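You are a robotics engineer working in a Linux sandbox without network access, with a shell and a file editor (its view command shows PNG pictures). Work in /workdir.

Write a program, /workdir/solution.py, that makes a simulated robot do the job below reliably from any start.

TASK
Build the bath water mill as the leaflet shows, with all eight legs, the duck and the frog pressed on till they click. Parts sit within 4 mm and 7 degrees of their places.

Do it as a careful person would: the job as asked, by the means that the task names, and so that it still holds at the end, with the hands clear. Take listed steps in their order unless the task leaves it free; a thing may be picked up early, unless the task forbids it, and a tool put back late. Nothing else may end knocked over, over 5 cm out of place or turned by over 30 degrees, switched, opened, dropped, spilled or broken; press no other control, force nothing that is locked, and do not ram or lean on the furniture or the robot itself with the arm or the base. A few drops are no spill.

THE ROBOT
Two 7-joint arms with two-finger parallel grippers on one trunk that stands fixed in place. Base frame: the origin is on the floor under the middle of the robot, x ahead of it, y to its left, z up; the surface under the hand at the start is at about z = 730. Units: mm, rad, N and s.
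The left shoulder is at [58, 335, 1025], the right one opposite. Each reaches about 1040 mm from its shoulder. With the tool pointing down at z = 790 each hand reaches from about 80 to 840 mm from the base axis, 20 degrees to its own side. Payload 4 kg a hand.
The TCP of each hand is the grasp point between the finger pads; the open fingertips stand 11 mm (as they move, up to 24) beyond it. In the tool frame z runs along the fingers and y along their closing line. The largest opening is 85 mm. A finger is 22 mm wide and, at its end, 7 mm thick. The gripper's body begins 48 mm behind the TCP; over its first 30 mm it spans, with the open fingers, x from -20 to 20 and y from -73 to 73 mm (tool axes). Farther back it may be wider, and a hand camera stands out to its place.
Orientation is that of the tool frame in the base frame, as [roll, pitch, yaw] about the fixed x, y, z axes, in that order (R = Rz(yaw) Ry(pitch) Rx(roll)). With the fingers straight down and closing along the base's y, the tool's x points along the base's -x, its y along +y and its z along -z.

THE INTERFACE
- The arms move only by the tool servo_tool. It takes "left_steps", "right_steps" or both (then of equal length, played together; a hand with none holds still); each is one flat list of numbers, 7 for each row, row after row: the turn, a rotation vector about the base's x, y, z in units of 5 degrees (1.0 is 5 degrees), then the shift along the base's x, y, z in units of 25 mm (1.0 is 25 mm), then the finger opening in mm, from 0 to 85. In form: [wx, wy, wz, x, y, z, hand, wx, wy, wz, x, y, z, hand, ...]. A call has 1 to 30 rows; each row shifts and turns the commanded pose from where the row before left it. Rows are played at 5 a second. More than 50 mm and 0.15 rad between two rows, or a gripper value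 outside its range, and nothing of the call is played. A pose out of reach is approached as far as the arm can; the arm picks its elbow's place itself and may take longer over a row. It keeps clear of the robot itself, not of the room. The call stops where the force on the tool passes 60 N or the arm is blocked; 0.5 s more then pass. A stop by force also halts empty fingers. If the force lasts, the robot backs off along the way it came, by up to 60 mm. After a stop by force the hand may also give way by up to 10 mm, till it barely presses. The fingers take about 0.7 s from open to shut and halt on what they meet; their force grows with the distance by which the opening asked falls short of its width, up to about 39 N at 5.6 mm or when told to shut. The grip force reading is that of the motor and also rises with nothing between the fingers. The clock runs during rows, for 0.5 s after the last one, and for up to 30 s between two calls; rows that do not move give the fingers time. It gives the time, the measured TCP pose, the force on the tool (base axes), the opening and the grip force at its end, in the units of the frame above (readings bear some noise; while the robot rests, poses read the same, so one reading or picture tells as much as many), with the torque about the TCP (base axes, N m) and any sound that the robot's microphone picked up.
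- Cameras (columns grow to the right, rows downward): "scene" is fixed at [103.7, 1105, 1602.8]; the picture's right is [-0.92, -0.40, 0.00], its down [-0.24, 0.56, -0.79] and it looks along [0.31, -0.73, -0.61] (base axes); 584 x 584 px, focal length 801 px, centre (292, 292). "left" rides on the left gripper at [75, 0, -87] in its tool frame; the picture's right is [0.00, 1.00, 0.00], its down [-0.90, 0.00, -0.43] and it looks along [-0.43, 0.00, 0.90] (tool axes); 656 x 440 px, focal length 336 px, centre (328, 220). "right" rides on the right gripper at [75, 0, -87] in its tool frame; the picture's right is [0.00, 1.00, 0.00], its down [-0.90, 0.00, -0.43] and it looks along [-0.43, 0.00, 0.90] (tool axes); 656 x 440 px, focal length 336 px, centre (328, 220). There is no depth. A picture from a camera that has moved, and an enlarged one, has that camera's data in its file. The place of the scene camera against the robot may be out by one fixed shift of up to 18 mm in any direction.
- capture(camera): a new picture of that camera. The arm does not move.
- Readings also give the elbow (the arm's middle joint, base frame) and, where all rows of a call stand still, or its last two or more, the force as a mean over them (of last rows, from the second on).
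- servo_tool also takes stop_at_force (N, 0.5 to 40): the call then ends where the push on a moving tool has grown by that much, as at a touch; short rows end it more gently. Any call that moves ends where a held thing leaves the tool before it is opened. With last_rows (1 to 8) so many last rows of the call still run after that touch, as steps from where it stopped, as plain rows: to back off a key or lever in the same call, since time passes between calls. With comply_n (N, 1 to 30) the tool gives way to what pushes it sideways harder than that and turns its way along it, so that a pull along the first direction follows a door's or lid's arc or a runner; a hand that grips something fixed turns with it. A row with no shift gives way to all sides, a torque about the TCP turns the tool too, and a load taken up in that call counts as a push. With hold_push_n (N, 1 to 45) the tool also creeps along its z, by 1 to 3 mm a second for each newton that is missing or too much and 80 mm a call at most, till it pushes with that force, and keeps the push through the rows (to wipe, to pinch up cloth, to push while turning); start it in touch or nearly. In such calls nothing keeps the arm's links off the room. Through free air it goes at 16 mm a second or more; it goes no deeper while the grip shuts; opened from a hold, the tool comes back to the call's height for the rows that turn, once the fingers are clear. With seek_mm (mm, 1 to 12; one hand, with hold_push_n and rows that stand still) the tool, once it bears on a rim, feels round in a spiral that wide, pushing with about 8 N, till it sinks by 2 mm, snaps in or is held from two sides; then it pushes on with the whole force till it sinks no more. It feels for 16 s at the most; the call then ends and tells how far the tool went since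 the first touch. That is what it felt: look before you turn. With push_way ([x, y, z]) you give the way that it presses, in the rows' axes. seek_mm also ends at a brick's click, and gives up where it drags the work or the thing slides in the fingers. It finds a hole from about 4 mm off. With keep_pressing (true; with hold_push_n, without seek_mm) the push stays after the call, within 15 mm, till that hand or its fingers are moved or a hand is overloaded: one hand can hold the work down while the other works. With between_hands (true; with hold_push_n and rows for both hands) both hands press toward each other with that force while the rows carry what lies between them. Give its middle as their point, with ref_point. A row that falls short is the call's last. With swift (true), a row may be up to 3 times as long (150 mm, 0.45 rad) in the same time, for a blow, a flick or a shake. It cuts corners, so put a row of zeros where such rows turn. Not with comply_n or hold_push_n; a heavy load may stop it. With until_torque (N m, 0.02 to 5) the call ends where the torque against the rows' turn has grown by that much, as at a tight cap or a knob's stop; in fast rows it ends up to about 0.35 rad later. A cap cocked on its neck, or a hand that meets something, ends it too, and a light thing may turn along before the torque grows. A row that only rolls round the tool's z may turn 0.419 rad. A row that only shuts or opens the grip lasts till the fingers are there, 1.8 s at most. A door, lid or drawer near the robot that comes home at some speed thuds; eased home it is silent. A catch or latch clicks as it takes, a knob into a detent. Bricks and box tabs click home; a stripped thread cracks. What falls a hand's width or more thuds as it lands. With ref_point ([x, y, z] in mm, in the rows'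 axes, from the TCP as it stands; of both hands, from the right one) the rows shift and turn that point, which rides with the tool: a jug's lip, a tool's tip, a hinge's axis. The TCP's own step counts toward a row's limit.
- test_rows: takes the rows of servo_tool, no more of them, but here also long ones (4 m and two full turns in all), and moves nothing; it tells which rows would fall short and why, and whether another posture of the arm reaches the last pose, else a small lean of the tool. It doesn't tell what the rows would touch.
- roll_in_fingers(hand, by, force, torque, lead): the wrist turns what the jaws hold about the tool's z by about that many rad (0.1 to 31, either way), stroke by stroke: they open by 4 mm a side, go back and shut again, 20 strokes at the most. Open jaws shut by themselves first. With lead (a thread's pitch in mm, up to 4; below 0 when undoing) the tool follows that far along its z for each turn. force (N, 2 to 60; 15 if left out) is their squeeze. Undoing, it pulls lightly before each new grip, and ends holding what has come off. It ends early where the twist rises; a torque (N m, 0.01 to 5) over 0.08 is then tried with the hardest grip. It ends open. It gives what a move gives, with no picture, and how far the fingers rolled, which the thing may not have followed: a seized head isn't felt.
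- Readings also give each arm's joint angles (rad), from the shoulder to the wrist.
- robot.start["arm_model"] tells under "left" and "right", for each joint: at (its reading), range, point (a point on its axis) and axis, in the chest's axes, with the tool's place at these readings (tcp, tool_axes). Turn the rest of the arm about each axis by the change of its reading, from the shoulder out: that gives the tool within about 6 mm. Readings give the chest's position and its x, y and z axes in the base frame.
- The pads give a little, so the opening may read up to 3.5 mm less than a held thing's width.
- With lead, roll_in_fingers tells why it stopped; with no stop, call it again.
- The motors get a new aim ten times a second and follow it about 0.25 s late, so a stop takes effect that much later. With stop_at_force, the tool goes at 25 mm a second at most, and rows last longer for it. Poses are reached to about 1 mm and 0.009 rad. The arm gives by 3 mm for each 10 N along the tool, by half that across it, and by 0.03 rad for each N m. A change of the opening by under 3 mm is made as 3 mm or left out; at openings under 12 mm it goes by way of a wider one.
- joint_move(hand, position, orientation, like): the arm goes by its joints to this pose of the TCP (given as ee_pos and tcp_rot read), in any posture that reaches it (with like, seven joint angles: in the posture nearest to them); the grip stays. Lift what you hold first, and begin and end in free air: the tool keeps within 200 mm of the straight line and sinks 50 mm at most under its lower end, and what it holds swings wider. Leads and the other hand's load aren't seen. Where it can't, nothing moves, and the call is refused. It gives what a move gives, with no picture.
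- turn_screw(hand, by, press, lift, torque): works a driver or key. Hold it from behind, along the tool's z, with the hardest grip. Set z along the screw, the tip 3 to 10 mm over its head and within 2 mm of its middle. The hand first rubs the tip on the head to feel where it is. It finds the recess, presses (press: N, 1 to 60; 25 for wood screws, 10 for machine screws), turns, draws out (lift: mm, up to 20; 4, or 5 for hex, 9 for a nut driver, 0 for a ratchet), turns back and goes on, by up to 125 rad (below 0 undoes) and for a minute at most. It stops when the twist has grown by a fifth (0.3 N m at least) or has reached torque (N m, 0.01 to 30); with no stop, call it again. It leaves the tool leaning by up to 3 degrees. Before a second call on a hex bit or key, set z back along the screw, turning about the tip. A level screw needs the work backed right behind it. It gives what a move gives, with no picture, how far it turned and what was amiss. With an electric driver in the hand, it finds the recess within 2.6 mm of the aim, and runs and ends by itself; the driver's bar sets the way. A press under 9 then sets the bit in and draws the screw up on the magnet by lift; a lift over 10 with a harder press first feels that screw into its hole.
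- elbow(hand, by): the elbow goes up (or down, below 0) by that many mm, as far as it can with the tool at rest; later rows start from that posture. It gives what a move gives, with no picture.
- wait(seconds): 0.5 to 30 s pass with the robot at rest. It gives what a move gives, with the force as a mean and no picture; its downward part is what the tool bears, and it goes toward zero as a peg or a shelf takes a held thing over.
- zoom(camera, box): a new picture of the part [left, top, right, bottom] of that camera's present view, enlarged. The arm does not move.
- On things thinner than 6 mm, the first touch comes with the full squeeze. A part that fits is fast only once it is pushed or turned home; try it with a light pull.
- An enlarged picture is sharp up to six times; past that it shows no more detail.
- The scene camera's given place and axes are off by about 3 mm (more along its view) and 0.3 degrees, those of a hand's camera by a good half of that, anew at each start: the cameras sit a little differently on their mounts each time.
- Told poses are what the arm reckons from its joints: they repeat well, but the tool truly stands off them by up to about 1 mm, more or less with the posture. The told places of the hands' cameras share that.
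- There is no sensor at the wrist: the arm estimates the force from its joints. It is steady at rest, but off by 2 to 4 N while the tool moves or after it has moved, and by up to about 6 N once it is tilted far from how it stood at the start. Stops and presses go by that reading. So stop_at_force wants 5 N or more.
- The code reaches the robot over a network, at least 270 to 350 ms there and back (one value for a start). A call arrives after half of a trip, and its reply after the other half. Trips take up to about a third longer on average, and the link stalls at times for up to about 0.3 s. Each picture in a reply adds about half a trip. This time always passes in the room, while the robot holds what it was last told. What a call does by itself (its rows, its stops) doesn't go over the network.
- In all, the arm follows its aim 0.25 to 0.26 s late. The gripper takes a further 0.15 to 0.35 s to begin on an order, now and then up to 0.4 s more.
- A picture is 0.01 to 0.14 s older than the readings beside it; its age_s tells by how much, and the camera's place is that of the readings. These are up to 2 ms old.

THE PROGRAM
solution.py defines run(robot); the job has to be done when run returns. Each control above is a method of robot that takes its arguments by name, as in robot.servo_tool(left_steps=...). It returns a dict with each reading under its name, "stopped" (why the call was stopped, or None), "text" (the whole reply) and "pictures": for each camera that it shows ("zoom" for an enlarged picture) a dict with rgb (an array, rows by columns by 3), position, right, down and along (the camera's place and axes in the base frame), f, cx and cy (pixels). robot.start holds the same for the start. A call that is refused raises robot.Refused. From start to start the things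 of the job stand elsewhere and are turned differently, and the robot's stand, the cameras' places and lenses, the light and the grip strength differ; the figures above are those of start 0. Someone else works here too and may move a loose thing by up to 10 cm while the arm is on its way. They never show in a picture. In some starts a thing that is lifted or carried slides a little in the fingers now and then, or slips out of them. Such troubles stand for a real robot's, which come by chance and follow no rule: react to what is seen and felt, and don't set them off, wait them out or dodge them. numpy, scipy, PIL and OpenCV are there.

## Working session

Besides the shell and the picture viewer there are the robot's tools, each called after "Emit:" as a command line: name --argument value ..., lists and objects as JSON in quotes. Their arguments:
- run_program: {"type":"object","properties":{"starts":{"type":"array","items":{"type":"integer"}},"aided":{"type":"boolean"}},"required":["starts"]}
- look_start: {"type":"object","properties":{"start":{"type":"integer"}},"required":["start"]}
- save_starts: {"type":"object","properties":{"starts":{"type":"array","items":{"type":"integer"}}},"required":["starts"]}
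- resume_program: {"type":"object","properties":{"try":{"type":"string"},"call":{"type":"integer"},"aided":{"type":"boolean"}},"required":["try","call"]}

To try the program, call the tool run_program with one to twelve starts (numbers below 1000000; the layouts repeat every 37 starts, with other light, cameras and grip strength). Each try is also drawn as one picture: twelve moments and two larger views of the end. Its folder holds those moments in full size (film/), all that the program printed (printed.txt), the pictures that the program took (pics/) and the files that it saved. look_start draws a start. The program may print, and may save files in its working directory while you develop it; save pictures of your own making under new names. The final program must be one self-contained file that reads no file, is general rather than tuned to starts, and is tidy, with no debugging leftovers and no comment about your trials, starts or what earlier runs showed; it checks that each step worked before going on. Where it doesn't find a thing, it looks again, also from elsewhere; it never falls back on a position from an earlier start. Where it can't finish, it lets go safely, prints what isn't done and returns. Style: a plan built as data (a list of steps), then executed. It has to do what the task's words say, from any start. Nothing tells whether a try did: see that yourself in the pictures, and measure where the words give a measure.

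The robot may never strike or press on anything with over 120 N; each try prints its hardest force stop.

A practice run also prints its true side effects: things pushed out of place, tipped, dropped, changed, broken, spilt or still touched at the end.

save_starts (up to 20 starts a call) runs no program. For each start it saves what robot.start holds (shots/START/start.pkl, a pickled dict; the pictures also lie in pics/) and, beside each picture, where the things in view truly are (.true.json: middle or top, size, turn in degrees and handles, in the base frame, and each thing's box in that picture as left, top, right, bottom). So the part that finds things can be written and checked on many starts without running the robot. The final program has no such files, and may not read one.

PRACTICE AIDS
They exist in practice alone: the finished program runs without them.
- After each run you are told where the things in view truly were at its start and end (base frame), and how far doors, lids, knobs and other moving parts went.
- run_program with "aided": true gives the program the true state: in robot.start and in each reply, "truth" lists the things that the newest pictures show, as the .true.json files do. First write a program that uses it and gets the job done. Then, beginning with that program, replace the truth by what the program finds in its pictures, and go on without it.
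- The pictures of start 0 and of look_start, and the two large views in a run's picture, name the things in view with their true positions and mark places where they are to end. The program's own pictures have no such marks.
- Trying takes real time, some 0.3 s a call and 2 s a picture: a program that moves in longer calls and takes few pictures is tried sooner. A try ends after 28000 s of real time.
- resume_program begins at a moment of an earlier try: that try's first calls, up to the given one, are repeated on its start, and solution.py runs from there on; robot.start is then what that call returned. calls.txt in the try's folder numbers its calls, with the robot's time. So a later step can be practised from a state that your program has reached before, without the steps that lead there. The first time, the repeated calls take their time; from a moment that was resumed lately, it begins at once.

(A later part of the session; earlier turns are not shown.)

```bash
cd /workdir; ls; ls -d */ | head -30; ls tries 2>/dev/null | tail -30; cat build.sh; cat dev/footer.py; cat dev/world.py dev/resume.py dev/lg.sh
```

```text
build.sh
dev
old
ortho.py
pics
runs
sheet.py
shots
solution.py
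src
start0
stats.py
tmp
dev/
old/
pics/
runs/
shots/
src/
start0/
tmp/
#!/bin/bash
# build.sh [dev [extra.py]]
cd /workdir
python - "$@" <<'P'
import glob,sys
s=''.join(open(f).read().rstrip('\n')+'\n\n\n' for f in sorted(glob.glob('src/*.py'))).rstrip('\n')+'\n'
if len(sys.argv)>1:
    for f in sys.argv[2:]: s+=open(f).read()
    s+=open('dev/footer.py').read()
open('solution.py','w').write(s); compile(s,'solution.py','exec'); print(s.count('\n'),'lines')
P

# ================= DEV ONLY
import contextlib,sys,time,pickle,traceback,os
np.set_printoptions(suppress=True,precision=1,linewidth=200)
_S={'n':0,'pic':0,'t':0,'truth':[],'rec':[],'call':0}
def _log(*a): print(f"[{_S['t']:.0f} c{_S['call']}]",*a,flush=True)
_call=Hand.call
def _c(self,control,**k):
    _S['call']+=1
    try: r=getattr(self.robot,control)
    except Exception: raise
    class W:
        Refused=self.robot.Refused
    rob=self.robot; box={}
    def f(**kk):
        try: box['r']=r(**kk)
        except rob.Refused as e: _log('REFUSED',self.side,control,str(e)[:80],self.read('joint angles').round(2).tolist(),np.round(kk.get('like',[]),2).tolist(),self.tool[:3,3],np.round(kk.get('position',[]))); _S['call']-=1; raise
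        return box['r']
    w=W(); setattr(w,control,f); self.robot=w
    try: return _call(self,control,**k)
    finally:
        self.robot=rob; r=box.get('r')
        if r:
            _S['t']=r.get('time',_S['t'])
            if r.get('truth'):
                _S['truth']=r['truth']
                for t in r['truth']:
                    for nm in('frog','duck','base'):
                        if nm in t['name']: _S[nm]=(_S['call'],t)
            for p in r['pictures'].values(): _S['pic']+=1; p['idx']=_S['call']
            extra=[l for l in r['text'].split('\n') if not l.startswith(('left_','right_','chest','time'))]
            if control not in('capture','zoom') and (r['stopped'] or 'seek_mm' in k or any('heard' in l or 'reach' in l or 'short' in l for l in extra)):
                _log('   !',self.side,control,str(r['stopped'])[:70],' / '.join(l for l in extra if not l.startswith(('stopped','left joints','right joints')))[:120],self.tool[:3,3],self.read('ft_force'))
Hand.call=_c
_vo=Hand.view_of
def _v(self,p):
    v=_vo(self,p); v.idx=p.get('idx'); v.gain=self.gain; v.hs=[(round(float(2*abs(s[0].corners[:,1]).min())),t) for s,t in p['hands']]; return v
Hand.view_of=_v
_fit=fit
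def _true(shape,where):
    c=point(where,shape.middle); T=[t for t in _S['truth'] if np.linalg.norm(t['centre']-c)<25]
    if not T: return ''
    t=min(T,key=lambda t:np.linalg.norm(t['centre']-c)); return f"true[{t['name'][-8:]}] d={c-t['centre']} tilt={t.get('tilt')} yaw={t.get('yaw')}"
def _save(tag,shape,start,f,views,others):
    ims=[]
    for v,d in zip(views,list(f.drifts)+[np.zeros(3)]*3):
        im=np.clip(v.rgb,0,255).astype('u1').copy()
        for u in v.pixels(outline(shape,shifted(f.pose,d),v,v.covers(others))[0]): cv2.circle(im,(int(u[0]*16),int(u[1]*16)),14,(255,0,255),-1,cv2.LINE_AA,4)
        ims.append(im)
    if ims: cv2.imwrite(f"f{_S['call']:04d}_{tag}{len(_S['rec'])%10}.jpg",np.hstack(ims)[...,::-1],[1,85])
    _S['rec'].append(dict(call=_S['call'],tag=tag,kind=next((k.name for k in CONTENTS if k.shape is shape),None),start=start,pose=f.pose,views=[(v.idx,v.camera,v.gain,v.hs) for v in views],others=[(t.kind.name,t.pose) for t in others],table=_S.get('table')))
def fit(shape,start,views,others=(),*a,**k):
    f=_fit(shape,start,views,others,*a,**k); who=sys._getframe(1).f_code.co_name
    if who=='watch' and len(views)==1: return f
    _S['sh']=f.share
    if who in('measure','measureSLID','watch','check','confirm'):
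        _log(f'   {who} {f.share:.2f}/{f.count} mv={point(f.pose,shape.middle)-point(start,shape.middle)} rot={np.degrees(log_rot(f.pose[:3,:3]@start[:3,:3].T))}',np.array(f.drifts).ravel() if who=='watch' else _true(shape,f.pose))
        _save(who,shape,start,f,views,others)
    return f
_fih=fit_in_hand
def fit_in_hand(thing,tool,grip,views,others,rg):
    f,slid=_fih(thing,tool,grip,views,others,rg); who='measure'+'SLID'*bool(slid); start=tool@grip; shape=thing.shape
    _log(f'   {who} {f.share:.2f}/{f.count} mv={point(f.pose,shape.middle)-point(start,shape.middle)} rot={np.degrees(log_rot(f.pose[:3,:3]@start[:3,:3].T))}',_true(shape,f.pose))
    _save(who,shape,start,f,views,others); return f,slid
_refine=refine
def refine(kind,where,views,others,*a,**k):
    f=_refine(kind,where,views,others,*a,**k); who=sys._getframe(1).f_code.co_name
    if who=='inspect' or (who=='confirm' and f.share>_S['sh']+.1):
        _log(f'   {who}-refine {kind.name} {f.share:.2f}/{f.count} mv={point(f.pose,kind.shape.middle)-point(where,kind.shape.middle)} turn={apart(where@kind.twins,f.pose)[1].min():.0f} z={f.pose[:3,2].round(2).tolist()}',_true(kind.shape,f.pose))
        _save(who+kind.name[:3],kind.shape,where,f._replace(drifts=[]),views,others)
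    return f
def _wrap(cls,name,say):
    f=getattr(cls,name)
    def g(self,*a,**k):
        r=f(self,*a,**k); m=say(self,r,*a,**k)
        if m: _log(m)
        return r
    setattr(cls,name,g)
_pu=Job.pick_up
def _p(s,m):
    _log(f"MOVE {s.to_do()[0].kind.name}: {m.hand.side} {m.thing.kind.name} at {m.thing.middle} z{m.thing.pose[2,2]:.1f} cost {m.cost:.1f} w{m.width} gap {m.gap} tilt {angle((m.thing.pose@m.grasp)[:3,2],-EZ):.0f} lean {angle(m.grasp[:3,2],-EZ):.0f} rest {None if m.rest is None else (m.rest[:3,3].round().tolist(),float(round(m.rest[2,2],1)))}")
    _S['table']=s.table.corners; return _pu(s,m)
Job.pick_up=_p
_wrap(Hand,'fingers',lambda s,r,o:o==0 and f"   shut {s.read('grip_width')} F {s.read('ft_force')}")
_wrap(Hand,'press',lambda s,r,n,**k:f"   press {n} {k} clicked={s.held.clicked} at {s.tool[:3,3]} F {s.read('ft_force')}")
def _chk(s,r,h,t,st):
    p=[x for x in _S['rec'] if x['call']==_S['call'] and x['tag']=='check'][0]['pose']
    return f"{'DONE' if t.step else 'DOUBT'} {t.kind.name} local {(inverse(s.base.pose)@p)[:3,3]} err {np.array(apart(nearest_twin(t.kind,s.seat(st),p),p))} todo {len(s.to_do())} cpu {time.process_time():.0f} real {time.time()-_S['t0']:.0f}"
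_wrap(Job,'check',_chk)
_wrap(Job,'tidy_mill',lambda s,m,st: (st not in s.to_do()) and f'BOOKED {st.kind.name}')
_pf=Job.push_free
def _q(s,k):
    _log('MOVE push',k.thing.kind.name); _pf(s,k); _log('   pushed',k.thing.middle)
Job.push_free=_q
_wrap(Bench,'routes',lambda s,r,h,rl,g: len(r)!=1 and f'   via {len(r)}')
_wrap(Bench,'unwind',lambda s,r,h,rl: f'   UNWIND {h.side} {h.posture.round(2).tolist()} {h.tool[:3,3]}')
_wrap(Bench,'take_stock',lambda s,r,v:'STOCK '+' '.join(f"{t.kind.name[:3]}:{'NONE' if t.pose is None else t.middle.round().astype(int).tolist()}" for t in s.things))
_lg=Job.let_go
def _l(self,hand):
    _log('   let go at',hand.tool[:3,3],'F',hand.read('ft_force'),'part',(inverse(self.base.pose)@hand.held.pose)[:3,3]); return _lg(self,hand)
Job.let_go=_l
_wd=Job.withdraw
def _w(s):
    if not s.to_do() and _S['truth']:
        t=next(t for t in s.things if t.kind is FROG); h=s.hands[int(t.middle[1]<0)]; views=[]
        with contextlib.suppress(Mishap):
            tools=viewpoints(t.middle,(170,210,260),(15,35,55)); sights=(tools@MOUNT)[:,:3,3]-t.middle
            rays=t.middle+unit(sights)[:,None]*np.arange(25,200,6)[:,None]
            cost=20*(s.relief(t).height(rays)>rays[...,2]).any(1)+np.linalg.norm(sights,axis=1)/40
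            for k in range(3):
                j=s.face(h,tools,cost); views.append(h.view(t.middle,35)); cost=cost+np.interp(angle(sights,sights[j]),(0,34,35),(12,3,0))
            f=_fit(t.shape,t.pose,views,s.known(t),(3,3,30,3,3,3)); _save('frog',t.shape,t.pose,f,views,s.known(t))
            tb=_S['base'][1]['yaw']; hd=lambda T:np.degrees(np.arctan2(T[1,0],T[0,0]))
            _log('TRUTH',f"frog {f.share:.2f} yaw {(hd(f.pose)+90-tb+180)%360-180:.1f} base {(hd(s.base.pose)-tb+180)%360-180:.1f}")
    _wd(s)
Job.withdraw=_w
def _state(s):
    return dict(things=[(t.pose,t.step and PLAN.index(t.step),t.clicked) for t in s.things],table=s.table.corners,
      hands=[dict(mount=h.mount,gain=h.gain,post=h.post,post_bones=h.post_bones,bias=h.bias,opening=h.opening,lens=dict(f=h.lens['f'],cx=h.lens['cx'],cy=h.lens['cy'],rgb=np.zeros((440,656,0)))) for h in s.hands],
      start={k:v for k,v in s.hands[0].readings.items() if k in('arm_model','chest position','chest axes')})
_adv=Job.advance
def _a(s,st):
    _S.setdefault('states',{})[_S['call']]=_state(s); return _adv(s,st)
Job.advance=_a
if 'RESUME' in globals():
    import base64
    _ST=pickle.loads(base64.b64decode(RESUME)); _S['call']=_ST['call']; _init=Job.__init__; _sv=Job.survey
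    def _i(s,robot,plan):
        class R:
            def __getattr__(_,k): return getattr(robot,k)
        r=R(); r.start={**robot.start,**_ST['start'],'pictures':dict(left=None,right=None)}
        g=globals(); keep=g['camera_mount'],g['wood_gain']; g['camera_mount']=g['wood_gain']=lambda p:None
        _init(s,r,plan); g['camera_mount'],g['wood_gain']=keep
        for h,d in zip(s.hands,_ST['hands']): h.__dict__.update(d)
        for t,(T,k,c) in zip(s.things,_ST['things']): t.pose,t.step,t.clicked=T,None if k is None else PLAN[k],c
        s.table=solid(WOOD,_ST['table'])
    def _s(s):
        if not s.surveys: s.surveys=1
        else: _sv(s)
    Job.__init__=_i; Job.survey=_s
_run=run
def run(robot):
    _S['t0']=time.time()
    with open('log.txt','w') as f, contextlib.redirect_stdout(f):
        try: _run(robot)
        except Exception: traceback.print_exc(file=f)
        _log('END real',round(time.time()-_S['t0']))
    pickle.dump(_S['rec'],open('rec.pkl','wb')); pickle.dump(_S.get('states'),open('states.pkl','wb'))
    L=open('log.txt').read().split('\n')
    print(sum('DONE' in l for l in L),'done;',' '.join(l for l in L if l.startswith(('Step','Stopped','Trace','The mill')))[:300],*[l.split('TRUTH')[1] for l in L if 'TRUTH' in l],L[-2])
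import os
from rec import *
class FR:
    Refused=ValueError
    def __init__(s,n): s.start=pickle.load(open(f'/workdir/shots/{n}/start.pkl','rb'))
def job_at(run,call,tag=''):
    R=Rec(run); n=int(R.d.split('start')[1]); r=R.get(call,tag)[-1]; b=Job(FR(n),PLAN)
    for name,T in r['others']+[(r['kind'],r['pose'])]:
        t=next(t for t in b.things if t.kind.name==name and t.pose is None); t.pose=T
    b.me=t
    for st in PLAN:
        for t in b.loose():
            if t.kind is st.kind and apart(b.seat(st),t.pose)[0]<4: t.step=st; break
    f=f'/workdir/tmp/world{n}.pkl'
    b.table=solid(WOOD,pickle.load(open(f,'rb'))[1] if os.path.exists(f) else r['table']); b.choose_posts()
    for h in b.hands: place(h,h.post)
    return b
def place(h,T):
    c,s=h.ease(T[None],0); q,_,e=h.chain.postures(T[None]); s=s[0]
    h.readings.update({f'{h.side}_ee_pos':T[:3,3],f'{h.side}_tcp_rot':Rotation.from_matrix(T[:3,:3]).as_euler('xyz'),f'{h.side}_joint angles':q[0,s],f'{h.side}_elbow':e[0,s]})
# resume.py RUN CALL [extra code] -> tmp/r.py
from world import *
import base64
run,call=sys.argv[1],int(sys.argv[2]); R=Rec(run)
if os.path.exists(R.d+'/states.pkl'):
    S=pickle.load(open(R.d+'/states.pkl','rb')); print(list(S)) if call not in S else 0; st=S[call]
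else:
    r=[r for r in R.r if r['call']>=call and r['kind']][0]; b=job_at(run,r['call'],r['tag'])
    for h in b.hands: h.gain=wood_gain([load(f) for f in sorted(glob.glob(R.d+f'/pics/0[0-9][0-9]_{h.side}.png'))[1:10]])
    st=dict(things=[(t.pose,t.step and PLAN.index(t.step),bool(t.step and t.step.clicks)) for t in b.things],table=b.table.corners,
      hands=[dict(mount=h.mount,gain=h.gain,post=h.post,post_bones=h.post_bones,bias=None,lens=dict(f=h.lens['f'],cx=h.lens['cx'],cy=h.lens['cy'],rgb=np.zeros((440,656,0)))) for h in b.hands],
      start={k:v for k,v in b.hands[0].readings.items() if k in('arm_model','chest position','chest axes')})
st['call']=call
open('/workdir/tmp/r.py','w').write(f"RESUME={base64.b64encode(pickle.dumps(st))!r}\n"+'\n'.join(sys.argv[3:])+'\n')
print(sum(k is not None for _,k,_ in st['things']),'built')
#!/bin/bash
# lg.sh run from to  (call numbers) [grep -v pattern]
f=$(ls -d /workdir/runs/$1* | head -1)/log.txt
awk -v a=$2 -v b=$3 '{ if (match($0,/ c[0-9]+\]/)) c=substr($0,RSTART+2,RLENGTH-3)+0; if (c>=a && c<=b) print }' $f | grep -Ev "${4:-^$}" | sed -E 's/^\[[0-9]+ c([0-9]+)\] */\1 /; s/true\[[^]]*\] //; s/\[ +/[/g; s/ +/ /g; s/\. / /g; s/\.\]/]/g; s/stopped in row ([0-9]+) \([a-z]+ hand\): the force on the tool changed by[^[]*/touch row \1 /' | cut -c1-${W:-170}
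```

```bash
cd /workdir; ./build.sh dev; ls runs | tail -12; cat runs/028*start27/printed.txt; cat runs/028*start36/printed.txt; cat runs/028*start35/printed.txt
```

```text
2145 lines
027_start98
027_start99
028_start27
028_start28
028_start29
028_start30
028_start31
028_start32
028_start33
028_start34
028_start35
028_start36
Step 8: the frog is not held fit for its seat.
Step 8: no free way for the right hand.
Step 8: the frog is not held fit for its seat.
Step 8: the frog is not held fit for its seat.
Step 8: the frog is not held fit for its seat.
Step 8: the frog is not held fit for its seat.
Step 8: the frog is not held fit for its seat.
Step 8: the frog is not held fit for its seat.
Stopped: the frog would not go on.
Not done: step 8, the frog.
Not done: step 8, the duck.
Step 4: the pink wheel has moved.
Step 4: the pink wheel is not where it was.
Step 7: the left arm was stopped: stopped (left hand): the held thing left the tool; the commanded pose is now the measured one.
Step 7: the hopper slipped out.
Step 7: the hopper is not where it was.
Step 7: the hopper is not where it was.
Step 7: the hopper is not where it was.
Step 7: the hopper is not where it was.
Stopped: the hopper would not go on.
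Not done: step 7, the hopper.
Not done: step 8, the frog.
Not done: step 8, the duck.
Step 2: the red leg slipped out.
Step 2: the fingers met something by the red leg.
Step 6: the deck slipped out.
Step 8: the left hand fell short.
Step 8: the frog is not held fit for its seat.
Step 8: the duck is not held fit for its seat.
Step 8: the duck is not held fit for its seat.
Step 8: the duck is not held fit for its seat.
Step 8: the duck is not held fit for its seat.
Step 8: the duck is not held fit for its seat.
Step 8: the duck is not held fit for its seat.
Step 8: the duck is not held fit for its seat.
The mill is built.
```

Emit:
save_starts --starts '[27,28,29,30,31,32,33,34,35,36]'

```text
shots/27: start.pkl, pics/000_scene.true.json, pics/000_right.true.json, pics/000_left.true.json
shots/28: start.pkl, pics/000_scene.true.json, pics/000_right.true.json, pics/000_left.true.json
shots/29: start.pkl, pics/000_scene.true.json, pics/000_right.true.json, pics/000_left.true.json
shots/30: start.pkl, pics/000_scene.true.json, pics/000_right.true.json, pics/000_left.true.json
shots/31: start.pkl, pics/000_scene.true.json, pics/000_right.true.json, pics/000_left.true.json
shots/32: start.pkl, pics/000_scene.true.json, pics/000_right.true.json, pics/000_left.true.json
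shots/33: start.pkl, pics/000_scene.true.json, pics/000_right.true.json, pics/000_left.true.json
shots/34: start.pkl, pics/000_scene.true.json, pics/000_right.true.json, pics/000_left.true.json
shots/35: start.pkl, pics/000_scene.true.json, pics/000_right.true.json, pics/000_left.true.json
shots/36: start.pkl, pics/000_scene.true.json, pics/000_right.true.json, pics/000_left.true.json
```

Emit:
run_program --starts '[27,35,36]' --aided true

```text
start 27: the program ran to its end; ended at 2114 s after 1162 calls; force stops 0; side effects: none; picture: runs/030_start27/film.png
truly, at the start (base frame, mm): water mill base middle [569.0, -12.0, 744.0], turned 85.0 degrees; yellow notched beam middle [565.0, 263.0, 755.0], turned -92.0 degrees; yellow notched beam middle [630.0, 261.0, 755.0], turned -92.0 degrees; orange paddle wheel middle [587.0, -229.0, 774.0], turned -92.0 degrees; pink paddle wheel middle [584.0, -336.0, 774.0], turned -92.0 degrees; white mill deck middle [690.0, -314.0, 764.0], turned -92.0 degrees; blue mill hopper middle [413.0, -178.0, 756.0], turned 107.0 degrees; blue mill hopper middle [462.0, -308.0, 766.0], turned -92.0 degrees; red mill leg middle [639.0, 446.0, 741.0], turned 34.0 degrees; green mill leg middle [385.0, 292.0, 742.0], turned -114.0 degrees; red mill leg middle [516.0, 263.0, 749.0], turned -74.0 degrees; green mill leg middle [462.0, 348.0, 749.0], turned 2.0 degrees; red mill leg middle [399.0, 439.0, 740.0], turned 82.0 degrees; green mill leg middle [447.0, 474.0, 741.0], turned -45.0 degrees; red mill leg middle [387.0, 137.0, 740.0], turned -64.0 degrees; green mill leg middle [434.0, 118.0, 744.0], turned -143.0 degrees
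truly, at the end (base frame, mm): water mill base middle [569.0, -12.0, 744.0], turned 85.0 degrees; yellow notched beam middle [513.0, -7.0, 813.0], turned -95.0 degrees; yellow notched beam middle [585.0, -14.0, 813.0], turned -95.0 degrees; orange paddle wheel middle [545.0, -54.0, 812.0], turned -95.0 degrees; white mill deck middle [550.0, -10.0, 888.0], turned 85.0 degrees; blue mill hopper middle [555.0, 47.0, 887.0], turned -160.0 degrees; blue mill hopper middle [545.0, -68.0, 887.0], turned -130.0 degrees; red mill leg middle [576.0, -108.0, 777.0], turned -110.0 degrees; green mill leg middle [594.0, 81.0, 851.0], turned 82.0 degrees; red mill leg middle [594.0, 81.0, 777.0], turned 100.0 degrees; green mill leg middle [522.0, 87.0, 851.0], turned 71.0 degrees; red mill leg middle [522.0, 87.0, 777.0], turned -121.0 degrees; green mill leg middle [577.0, -108.0, 851.0], turned -55.0 degrees; red mill leg middle [505.0, -102.0, 777.0], turned 159.0 degrees; green mill leg middle [504.0, -102.0, 851.0], turned 168.0 degrees; yellow duck figure middle [432.0, -385.0, 755.0], turned 50.0 degrees
15 done; Step 8: the frog is not held fit for its seat. Step 8: the frog is not held fit for its seat. Step 8: the frog is not held fit for its seat. Step 8: the frog is not held fit for its seat. Step 8: the frog is not held fit for its seat. Step 8: the frog is not held fit for its seat. Step 8: the frog i [2114 c1162] END real 1425

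start 35: the program ran to its end; ended at 2177 s after 1124 calls; force stops 0; side effects: none; picture: runs/030_start35/film.png
truly, at the start (base frame, mm): water mill base middle [510.0, 90.0, 744.0], turned -170.0 degrees; yellow notched beam middle [567.0, 369.0, 755.0], turned -90.0 degrees; yellow notched beam middle [516.0, 518.0, 747.0], turned 176.0 degrees; orange paddle wheel middle [556.0, -156.0, 774.0], turned -100.0 degrees; pink paddle wheel middle [538.0, -261.0, 774.0], turned -100.0 degrees; white mill deck middle [645.0, -255.0, 764.0], turned -100.0 degrees; blue mill hopper middle [386.0, -116.0, 756.0], turned 91.0 degrees; blue mill hopper middle [390.0, -225.0, 764.0], turned -85.0 degrees; red mill leg middle [417.0, 421.0, 748.0], turned 145.0 degrees; green mill leg middle [469.0, 368.0, 748.0], turned 39.0 degrees; red mill leg middle [607.0, 312.0, 749.0], turned -151.0 degrees; green mill leg middle [493.0, 371.0, 748.0], turned -142.0 degrees; red mill leg middle [622.0, 393.0, 749.0], turned -144.0 degrees; green mill leg middle [418.0, 463.0, 748.0], turned 143.0 degrees; red mill leg middle [564.0, 197.0, 740.0], turned 136.0 degrees; green mill leg middle [384.0, 272.0, 743.0], turned -132.0 degrees
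truly, at the end (base frame, mm): water mill base middle [510.0, 91.0, 744.0], turned -170.0 degrees; yellow notched beam middle [520.0, 36.0, 813.0], turned -170.0 degrees; yellow notched beam middle [507.0, 106.0, 813.0], turned -170.0 degrees; orange paddle wheel middle [556.0, 77.0, 812.0], turned 10.0 degrees; pink paddle wheel middle [471.0, 62.0, 812.0], turned -170.0 degrees; white mill deck middle [514.0, 70.0, 888.0], turned -170.0 degrees; blue mill hopper middle [571.0, 80.0, 887.0], turned 108.0 degrees; blue mill hopper middle [457.0, 60.0, 887.0], turned -158.0 degrees; red mill leg middle [601.0, 123.0, 777.0], turned -57.0 degrees; green mill leg middle [413.0, 90.0, 851.0], turned -156.0 degrees; red mill leg middle [426.0, 19.0, 777.0], turned 66.0 degrees; green mill leg middle [426.0, 19.0, 851.0], turned -46.0 degrees; red mill leg middle [613.0, 52.0, 777.0], turned 86.0 degrees; green mill leg middle [601.0, 123.0, 851.0], turned -166.0 degrees; red mill leg middle [414.0, 90.0, 777.0], turned 144.0 degrees; green mill leg middle [613.0, 52.0, 851.0], turned 36.0 degrees
17 done; Step 8: the duck is not held fit for its seat. Step 8: the duck slipped out. The mill is built.  frog 0.68 yaw -0.3 base 0.0 [2176 c1122] END real 1466

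start 36: the program ran to its end; ended at 1881 s after 950 calls; force stops 0; side effects: none; picture: runs/030_start36/film.png
truly, at the start (base frame, mm): water mill base middle [567.0, 53.0, 744.0], turned -171.0 degrees; yellow notched beam middle [568.0, 373.0, 755.0], turned -91.0 degrees; yellow notched beam middle [633.0, 372.0, 755.0], turned -91.0 degrees; orange paddle wheel middle [572.0, -143.0, 774.0], turned -89.0 degrees; pink paddle wheel middle [574.0, -250.0, 774.0], turned -89.0 degrees; white mill deck middle [678.0, -224.0, 764.0], turned -89.0 degrees; blue mill hopper middle [431.0, -99.0, 764.0], turned -101.0 degrees; blue mill hopper middle [418.0, -213.0, 764.0], turned 134.0 degrees; red mill leg middle [448.0, 514.0, 746.0], turned 23.0 degrees; green mill leg middle [526.0, 408.0, 748.0], turned 20.0 degrees; red mill leg middle [345.0, 459.0, 741.0], turned 169.0 degrees; green mill leg middle [481.0, 521.0, 744.0], turned 156.0 degrees; red mill leg middle [415.0, 383.0, 748.0], turned -32.0 degrees; green mill leg middle [476.0, 429.0, 749.0], turned 22.0 degrees; red mill leg middle [399.0, 227.0, 740.0], turned -20.0 degrees; green mill leg middle [518.0, 262.0, 749.0], turned -47.0 degrees
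truly, at the end (base frame, mm): water mill base middle [567.0, 53.0, 744.0], turned -171.0 degrees; yellow notched beam middle [565.0, 68.0, 813.0], turned 9.0 degrees; yellow notched beam middle [576.0, -3.0, 813.0], turned -171.0 degrees; orange paddle wheel middle [614.0, 39.0, 812.0], turned -172.0 degrees; pink paddle wheel middle [528.0, 27.0, 812.0], turned 8.0 degrees; white mill deck middle [571.0, 33.0, 888.0], turned 9.0 degrees; blue mill hopper middle [513.0, 24.0, 887.0], turned -159.0 degrees; blue mill hopper middle [628.0, 42.0, 887.0], turned -89.0 degrees; red mill leg middle [471.0, 54.0, 777.0], turned 19.0 degrees; green mill leg middle [482.0, -17.0, 851.0], turned -177.0 degrees; red mill leg middle [670.0, 11.0, 777.0], turned 2.0 degrees; green mill leg middle [670.0, 11.0, 851.0], turned 114.0 degrees; red mill leg middle [659.0, 82.0, 777.0], turned 151.0 degrees; green mill leg middle [471.0, 54.0, 851.0], turned 57.0 degrees; red mill leg middle [482.0, -17.0, 777.0], turned 63.0 degrees; green mill leg middle [659.0, 83.0, 851.0], turned 157.0 degrees
17 done; Step 3: the beam slipped out. The mill is built.  frog 0.75 yaw -1.2 base -0.3 [1881 c946] END real 1284
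```

```bash
cd /workdir; grep -E "MOVE|Step|DONE" runs/030_start27/log.txt | tail -32 | cut -c1-200; echo; grep -E "MOVE|Step|DONE" runs/030_start35/log.txt | tail -18 | cut -c1-200; echo;  grep -E "MOVE|Step|DONE" runs/030_start36/log.txt | tail -14 | cut -c1-200
```

```text
[878 c509] MOVE green leg: left green leg at [433.6 116.4 742.6] z-0.2 cost 5.7 w21 gap 10.0 tilt 10 lean 90 rest ([630.0, 219.0, 748.0], 0.0)
[941 c540] MOVE green leg: left green leg at [625.9 251.2 747.5] z0.0 cost 2.1 w21 gap 7.0 tilt 35 lean 55 rest None
[1013 c584] DONE green leg local [-94.4  56.2  88.4] err [1.3 0.6] todo 5 cpu 103 real 773
[1036 c595] MOVE deck: right deck at [ 690.4 -315.5  763.9] z1.0 cost 0.0 w24 gap 10.0 tilt 0 lean 0 rest None
[1106 c637] DONE deck local [  1.2  19.4 140.1] err [1.5 0.2] todo 4 cpu 111 real 837
[1127 c647] MOVE hopper: left hopper at [ 412.3 -179.6  755.1] z1.0 cost 0.0 w54 gap 10.0 tilt 0 lean 0 rest None
[1175 c676] DONE hopper local [ 56.2  19.6 130.5] err [2.  2.3] todo 3 cpu 114 real 876
[1191 c685] MOVE hopper: right hopper at [ 462.5 -309.2  765.4] z1.0 cost 0.0 w54 gap 10.0 tilt 0 lean 0 rest None
[1233 c713] DONE hopper local [-57.3  19.2 130. ] err [1.5 0.5] todo 2 cpu 117 real 918
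[1245 c719] MOVE frog: right frog at [ 501.5 -502.4  747.2] z-0.9 cost 13.6 w34 gap 10.0 tilt 32 lean 125 rest ([380.0, -93.0, 747.0], 0.0)
[1314 c750] MOVE frog: right frog at [ 390.9 -110.8  747.6] z0.1 cost 6.7 w34 gap 10.0 tilt 45 lean 42 rest ([390.0, 0.0, 730.0], 1.0)
[1377 c781] MOVE frog: right frog at [389.3   0.5 750.5] z1.0 cost 2.5 w34 gap 10.0 tilt 17 lean 18 rest None
Step 8: the frog is not held fit for its seat.
[1441 c817] MOVE frog: left frog at [389.6  -0.1 750.3] z1.0 cost 5.4 w34 gap 10.0 tilt 1 lean 0 rest ([540.0, 200.0, 738.0], 1.0)
[1533 c854] MOVE frog: right frog at [540.6 201.2 757.9] z1.0 cost 2.3 w34 gap 10.0 tilt 16 lean 18 rest None
Step 8: the frog is not held fit for its seat.
[1594 c886] MOVE frog: right frog at [390.7   0.6 750.3] z1.0 cost 5.6 w34 gap 10.0 tilt 18 lean 18 rest None
Step 8: the frog is not held fit for its seat.
[1642 c917] MOVE frog: right frog at [389.8   0.4 750.5] z1.0 cost 5.4 w34 gap 10.0 tilt 18 lean 18 rest None
Step 8: the frog is not held fit for its seat.
[1691 c948] MOVE frog: right frog at [389.7   0.7 750.7] z1.0 cost 5.8 w34 gap 10.0 tilt 17 lean 18 rest None
Step 8: the frog is not held fit for its seat.
[1739 c979] MOVE frog: right frog at [389.3 110.9 750.6] z1.0 cost 5.4 w34 gap 10.0 tilt 18 lean 18 rest None
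Step 8: the frog is not held fit for its seat.
[1798 c1010] MOVE frog: right frog at [540.8 200.1 757.6] z1.0 cost 5.6 w34 gap 10.0 tilt 15 lean 18 rest None
Step 8: the frog is not held fit for its seat.
[1859 c1041] MOVE frog: right frog at [391.  110.6 750.7] z1.0 cost 5.3 w34 gap 10.0 tilt 1 lean 0 rest ([390.0, 110.0, 730.0], 1.0)
[1922 c1070] MOVE frog: right frog at [390.3 110.1 750.6] z1.0 cost 2.5 w34 gap 10.0 tilt 17 lean 18 rest None
Step 8: the frog is not held fit for its seat.
[1974 c1101] MOVE frog: right frog at [389.7 109.7 750.7] z1.0 cost 5.4 w34 gap 10.0 tilt 1 lean 0 rest ([660.0, -220.0, 738.0], 1.0)
[2047 c1132] MOVE frog: right frog at [ 660.9 -220.5  758.3] z1.0 cost 2.9 w34 gap 10.0 tilt 16 lean 18 rest None
Step 8: the frog is not held fit for its seat.

[1313 c690] DONE green leg local [95.1 55.8 90. ] err [0.6 0.7] todo 6 cpu 116 real 921
[1331 c699] MOVE green leg: left green leg at [465.9 370.4 749.4] z0.0 cost 2.3 w21 gap 10.0 tilt 45 lean 45 rest None
[1402 c735] DONE green leg local [ 94.4 -13.4  90.7] err [2.9 0.6] todo 6 cpu 120 real 997
[1436 c752] MOVE deck: right deck at [ 644.4 -255.4  765.1] z1.0 cost 0.1 w24 gap 10.0 tilt 0 lean 0 rest None
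[1504 c793] DONE deck local [  0.5  19.9 139.9] err [0.8 0.1] todo 4 cpu 128 real 1065
[1534 c806] MOVE hopper: left hopper at [ 387.  -112.3  756. ] z1.0 cost 0.0 w54 gap 10.0 tilt 0 lean 0 rest None
[1584 c837] DONE hopper local [-59.   20.3 130.8] err [1.1 2.8] todo 3 cpu 132 real 1112
[1608 c847] MOVE hopper: right hopper at [ 388.2 -225.4  764. ] z1.0 cost 0.2 w54 gap 10.0 tilt 14 lean 15 rest None
[1655 c875] DONE hopper local [ 58.   20.1 130.4] err [0.7 1.1] todo 2 cpu 135 real 1157
[1667 c881] MOVE frog: right frog at [ 506.8 -343.6  758.4] z1.0 cost 3.9 w34 gap 10.0 tilt 2 lean 0 rest ([620.0, -160.0, 738.0], 1.0)
[1733 c915] MOVE frog: left frog at [ 622.5 -156.   759.1] z1.0 cost 0.8 w34 gap 10.0 tilt 28 lean 30 rest None
[1832 c960] DONE frog local [-50.3 -51.3  17.2] err [1.  2.5] todo 1 cpu 147 real 1274
[1849 c968] MOVE duck: left duck at [ 426.2 -314.5  755.1] z0.1 cost 6.6 w44 gap 10.0 tilt 35 lean 50 rest ([540.0, 280.0, 739.0], 1.0)
[1918 c1003] MOVE duck: left duck at [541.  277.8 764. ] z1.0 cost 1.4 w32 gap 10.0 tilt 0 lean 0 rest None
Step 8: the duck is not held fit for its seat.
Step 8: the duck slipped out.
[2072 c1064] MOVE duck: left duck at [530.9 281.7 763.4] z1.0 cost 1.4 w32 gap 10.0 tilt 0 lean 0 rest None
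[2143 c1108] DONE duck local [ -0.3  20.  165.3] err [1.5 1.9] todo 0 cpu 163 real 1453

[1203 c609] MOVE green leg: left green leg at [475.5 429.8 748. ] z0.0 cost 2.1 w21 gap 7.0 tilt 35 lean 55 rest None
[1280 c643] DONE green leg local [ 94.3 -17.2  89.1] err [1.5 0.7] todo 5 cpu 104 real 907
[1304 c652] MOVE deck: right deck at [ 677.  -224.3  764.8] z1.0 cost 0.1 w24 gap 10.0 tilt 0 lean 0 rest None
[1366 c694] DONE deck local [ -0.1  20.2 140.2] err [1.  0.1] todo 4 cpu 111 real 974
[1391 c704] MOVE hopper: left hopper at [ 417.3 -213.1  763.6] z1.0 cost 0.1 w54 gap 10.0 tilt 0 lean 0 rest None
[1438 c732] DONE hopper local [-58.5  19.9 130.4] err [0.8 0.4] todo 3 cpu 115 real 1016
[1454 c740] MOVE hopper: left hopper at [430.2 -98.6 763.3] z1.0 cost 0.0 w54 gap 10.0 tilt 0 lean 0 rest None
[1503 c769] DONE hopper local [ 57.9  20.3 130.4] err [0.8 0.8] todo 2 cpu 117 real 1057
[1526 c778] MOVE frog: right frog at [ 519.8 -351.1  758. ] z1.0 cost 3.7 w34 gap 10.0 tilt 0 lean 0 rest ([640.0, -130.0, 738.0], 1.0)
[1595 c816] MOVE frog: left frog at [ 641.  -130.4  758.3] z1.0 cost 0.7 w34 gap 10.0 tilt 29 lean 30 rest None
[1678 c850] DONE frog local [-50.4 -52.3  15.7] err [1.  3.1] todo 1 cpu 128 real 1164
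[1695 c858] MOVE duck: left duck at [ 362.2 -308.8  746.1] z0.1 cost 6.5 w44 gap 10.0 tilt 25 lean 60 rest ([640.0, -240.0, 738.0], 1.0)
[1779 c894] MOVE duck: right duck at [ 639.6 -232.7  766.6] z0.9 cost 1.9 w32 gap 10.0 tilt 35 lean 15 rest None
[1844 c929] DONE duck local [ -0.1  19.6 165.6] err [1.8 0.5] todo 0 cpu 137 real 1268
```

View /workdir/runs/030_start27/film.png

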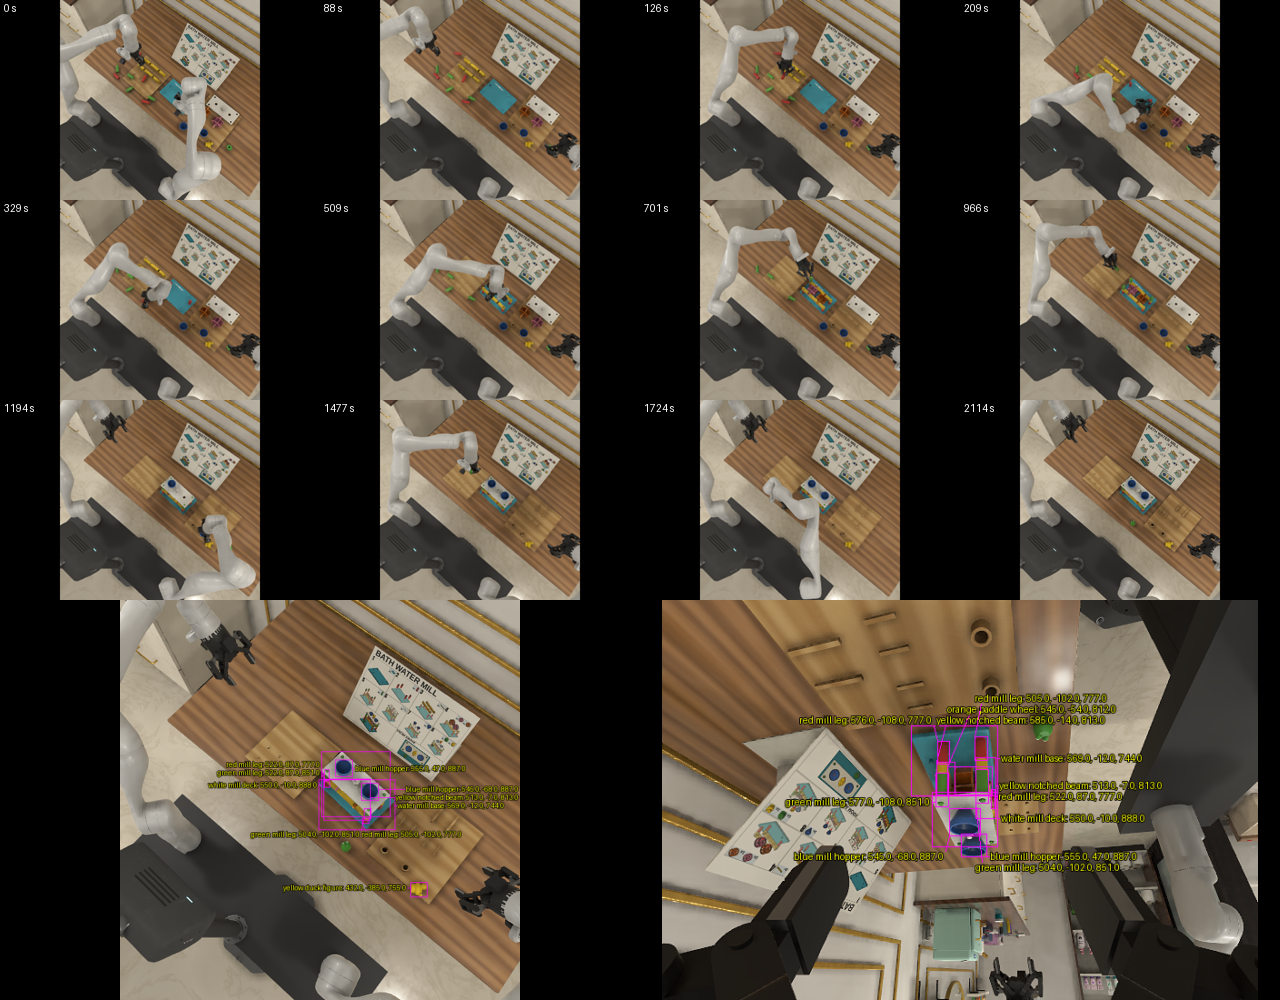

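```bash
cd /workdir; cat dev/rec.py; W=200 dev/lg.sh 030_start27 775 890; W=200 dev/lg.sh 030_start35 995 1110
```

```text
from lib import *
KN={k.name:k for k in CONTENTS}
class Rec:
    def __init__(s,run):
        s.d=sorted(glob.glob(f'/workdir/runs/{run}*'),key=len)[0]; s.r=pickle.load(open(s.d+'/rec.pkl','rb'))
        s.calls=[l.split() for l in open(s.d+'/calls.txt') if l[0].isdigit()]
        pc=[int(c[0]) for c in s.calls if c[3] in('capture','zoom')]
        fs=sorted((f for f in glob.glob(s.d+'/pics/*.png') if not f.split('/')[-1].startswith('000_')),key=lambda f:int(f.split('/')[-1].split('_')[0]))
        ref=[int(l.split()[1][1:-1]) for l in open(s.d+'/log.txt') if 'REFUSED' in l] if int(s.d.split('/')[-1][:3])<19 else []
        for x in ref: pc=[c+(c>=x) for c in pc]
        s.files=dict(zip(pc,fs))
    def views(s,r):
        out=[]
        for i,c,g,hs in r['views']:
            v=View(load(s.files[i]),c,g); v.hands=[x for w,t in hs for x in silhouettes([a for a,_ in gripper(w)],t,v)]; out.append(v)
        return out
    def others(s,r): return [Thing(KN[n],T) for n,T in r['others']]
    def get(s,call,tag=''): return [r for r in s.r if r['call']==call and r['tag'].startswith(tag)]
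781 inspect-refine frog 0.84/352 mv=[-0.8 0.8 -0.3] turn=1 z=[0.02, -0.01, 1.0] 
781 MOVE frog: right frog at [389.3 0.5 750.5] z1.0 cost 2.5 w34 gap 10.0 tilt 17 lean 18 rest None
784 confirm 0.86/185 mv=[0.2 -0.1 0 ] rot=[0.8 0.3 -0 ] 
790 shut 34.9 F [1.7 -0.2 2 ]
793 measure 0.56/189 mv=[0.1 0.1 -0.2] rot=[-1.9 -2 -0.2] 
Step 8: the frog is not held fit for its seat.
795 measure 0.56/190 mv=[-0.1 0.5 -0.2] rot=[-2.2 -1.9 0.4] 
798 measure 0.60/171 mv=[1.5 -0.2 -1.2] rot=[-1.7 1.8 0.9] 
800 let go at [391.8 4.7 767.4] F [-1.6 -1.7 3.1] part [-2.4 179.4 -0.4]
817 inspect-refine frog 0.82/330 mv=[-1.4 -0.2 0.7] turn=2 z=[-0.02, -0.01, 1.0] 
817 MOVE frog: left frog at [389.6 -0.1 750.3] z1.0 cost 5.4 w34 gap 10.0 tilt 1 lean 0 rest ([540.0, 200.0, 738.0], 1.0)
820 confirm 0.84/159 mv=[-0.2 0 -0.1] rot=[0.7 -0.6 0.9] 
820 confirm-refine frog 0.84/159 mv=[-0.3 -0 -0.1] turn=2 z=[-0.03, -0.03, 1.0] 
826 shut 34.9 F [-1.4 0.1 -1.4]
829 measure 0.59/182 mv=[-0.2 -0.4 -2.4] rot=[0.3 0.5 0.1] 
833 measure 0.58/182 mv=[0.3 -0.2 -2.8] rot=[-1.2 0 1.6] 
835 let go at [539.6 199.9 777 ] F [0 0.7 -2.2] part [210.5 49.4 5.9]
850 UNWIND right [0.18, 0.86, -1.38, 1.5, 1.32, 1.04, -0.04] [488.3 162.8 1030.4]
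854 inspect-refine frog 0.77/235 mv=[0.7 1.1 2 ] turn=2 z=[0.04, 0.01, 1.0] 
854 MOVE frog: right frog at [540.6 201.2 757.9] z1.0 cost 2.3 w34 gap 10.0 tilt 16 lean 18 rest None
857 confirm 0.81/149 mv=[-0.1 -0.3 -0.1] rot=[-1.1 1.4 -0.1] 
857 confirm-refine frog 0.83/150 mv=[-0 -0.2 -0.1] turn=2 z=[0.06, 0.03, 1.0] 
863 shut 34.6 F [0.9 -0.4 0.2]
866 measure 0.61/176 mv=[0.3 -1 -0 ] rot=[1.7 -3.5 -2.3] 
Step 8: the frog is not held fit for its seat.
868 measure 0.61/173 mv=[0.2 -1 0.2] rot=[1.8 -4.3 -1.7] 
872 measure 0.55/169 mv=[0.9 0.1 0.2] rot=[-4.6 0.4 -0.5] 
874 ! right servo_tool touch row 14 [390.6 4.3 768.2] [0.7 -1.4 1.9]
874 let go at [390.6 4.3 768.2] F [0.7 -1.4 1.9] part [-1.9 179.9 0.2]
886 inspect-refine frog 0.85/325 mv=[0.2 0.1 0.2] turn=0 z=[-0.0, -0.0, 1.0] 
886 MOVE frog: right frog at [390.7 0.6 750.3] z1.0 cost 5.6 w34 gap 10.0 tilt 18 lean 18 rest None
889 confirm 0.79/179 mv=[-0.1 -0.4 0.1] rot=[1.7 0.2 -0.2] 
1003 inspect-refine duck 0.98/261 mv=[0.9 -2 -4.2] turn=1 z=[0.0, -0.0, 1.0] 
1003 MOVE duck: left duck at [541 277.8 764 ] z1.0 cost 1.4 w32 gap 10.0 tilt 0 lean 0 rest None
1006 confirm 0.95/143 mv=[-3.7 -0.7 0.1] rot=[-0.2 0.5 0 ] 
1012 shut 32.3 F [-0.8 -2 2.6]
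1015 measure 0.77/123 mv=[-0.7 -1.8 1.1] rot=[-0.5 -0.2 -0.5] 
Step 8: the duck is not held fit for its seat.
1017 measure 0.78/125 mv=[-0.6 -1.6 1.5] rot=[-0.4 -0.3 -0 ] 
1018 ! left joint_move stopped (left hand): the held thing left the tool; the commanded pose [536.5 277.3 815.3] [-0.2 -0.7 1.6]
Step 8: the duck slipped out.
1057 STOCK lea:[983, 211, 861] bas:[508, 87, 746] leg:[540, 368, 738] whe:[535, -238, 743] dec:[511, 68, 888] ora:[553, 75, 813] pin:[470, 61, 813] bea:[505, 103, 814] bea:[518, 33, 814] hop:[454, 58,
1064 inspect-refine duck 0.94/288 mv=[4.7 4.6 -4.9] turn=1 z=[0.01, 0.0, 1.0] 
1064 MOVE duck: left duck at [530.9 281.7 763.4] z1.0 cost 1.4 w32 gap 10.0 tilt 0 lean 0 rest None
1069 watch 0.90/518 mv=[1.4 0.9 0.1] rot=[0 -0 0] [-1.5 -2.8 4.9 -1.5 -1.3 0.2]
1073 confirm 0.95/143 mv=[-1 -4.5 0.2] rot=[-0.5 0.5 -0.1] 
1079 shut 32.3 F [-0.9 -2.6 0.2]
1082 measure 0.74/124 mv=[-0.4 -1.9 2 ] rot=[0.5 -0.8 0.8] 
1086 watch 0.80/555 mv=[0.1 0.1 0 ] rot=[0 -0 -0] [0.2 -0.1 0.7 -0.1 -0.2 0.1]
1086 measure 0.69/233 mv=[0.1 0.6 0.2] rot=[0.5 -0.3 -1.3] 
1089 watch 0.82/547 mv=[0.1 -0.1 0.1] rot=[-0 0 -0] [0.4 -0.2 0.9 -0.1 -0.1 0.1]
1089 measure 0.74/209 mv=[0.6 0.5 -0.7] rot=[0.6 -0.1 -0.5] 
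1092 watch 0.81/549 mv=[0.2 0 0 ] rot=[-0 -0 -0] [0.5 -0.2 0.8 -0.2 -0.3 0.1]
1092 measure 0.68/208 mv=[0.8 0.4 -0.3] rot=[0.9 -0.5 -1.1] 
1095 watch 0.82/545 mv=[0.1 0.1 0 ] rot=[-0 -0 -0] [0.3 -0.1 0.5 -0.1 -0.2 0 ]
1095 measure 0.62/219 mv=[0.3 0.5 -0.2] rot=[0.9 -0.4 -1.1] 
1096 ! left servo_tool touch row 9 [513.4 69.9 944.2] [-1 -1.4 1 ]
1097 press 10 {} clicked=False at [513.4 69.3 936.4] F [-2.9 0.3 10.9]
1098 ! left servo_tool None heard: snap [513.6 69.4 935.4] [-4.9 2.9 21.1]
1098 press 22 {} clicked=True at [513.6 69.4 935.4] F [-4.9 2.9 21.1]
1100 let go at [513.5 69.8 935.4] F [-0.7 -0.2 3.9] part [-0.4 20.1 164.8]
1108 watch 0.83/550 mv=[1.3 1.3 -0 ] rot=[0 0 0] [0.6 -1.3 4.1 -1.3 -1.6 0.2]
1108 check 0.86/271 mv=[-0 0.8 1.5] rot=[-1.7 -0.7 0.4] 
1108 check 0.75/180 mv=[-0.3 -1.2 0.4] rot=[-3.6 0.8 1.1] d=[0.9 -1.5 0.4] tilt=0 yaw=-158.0
1108 check 0.65/189 mv=[1.7 0.7 -0.7] rot=[-2.9 -0.2 0.5] d=[3.1 0.6 -0.4] tilt=0 yaw=108.0
1108 DONE duck local [-0.3 20 165.3] err [1.5 1.9] todo 0 cpu 163 real 1453
```

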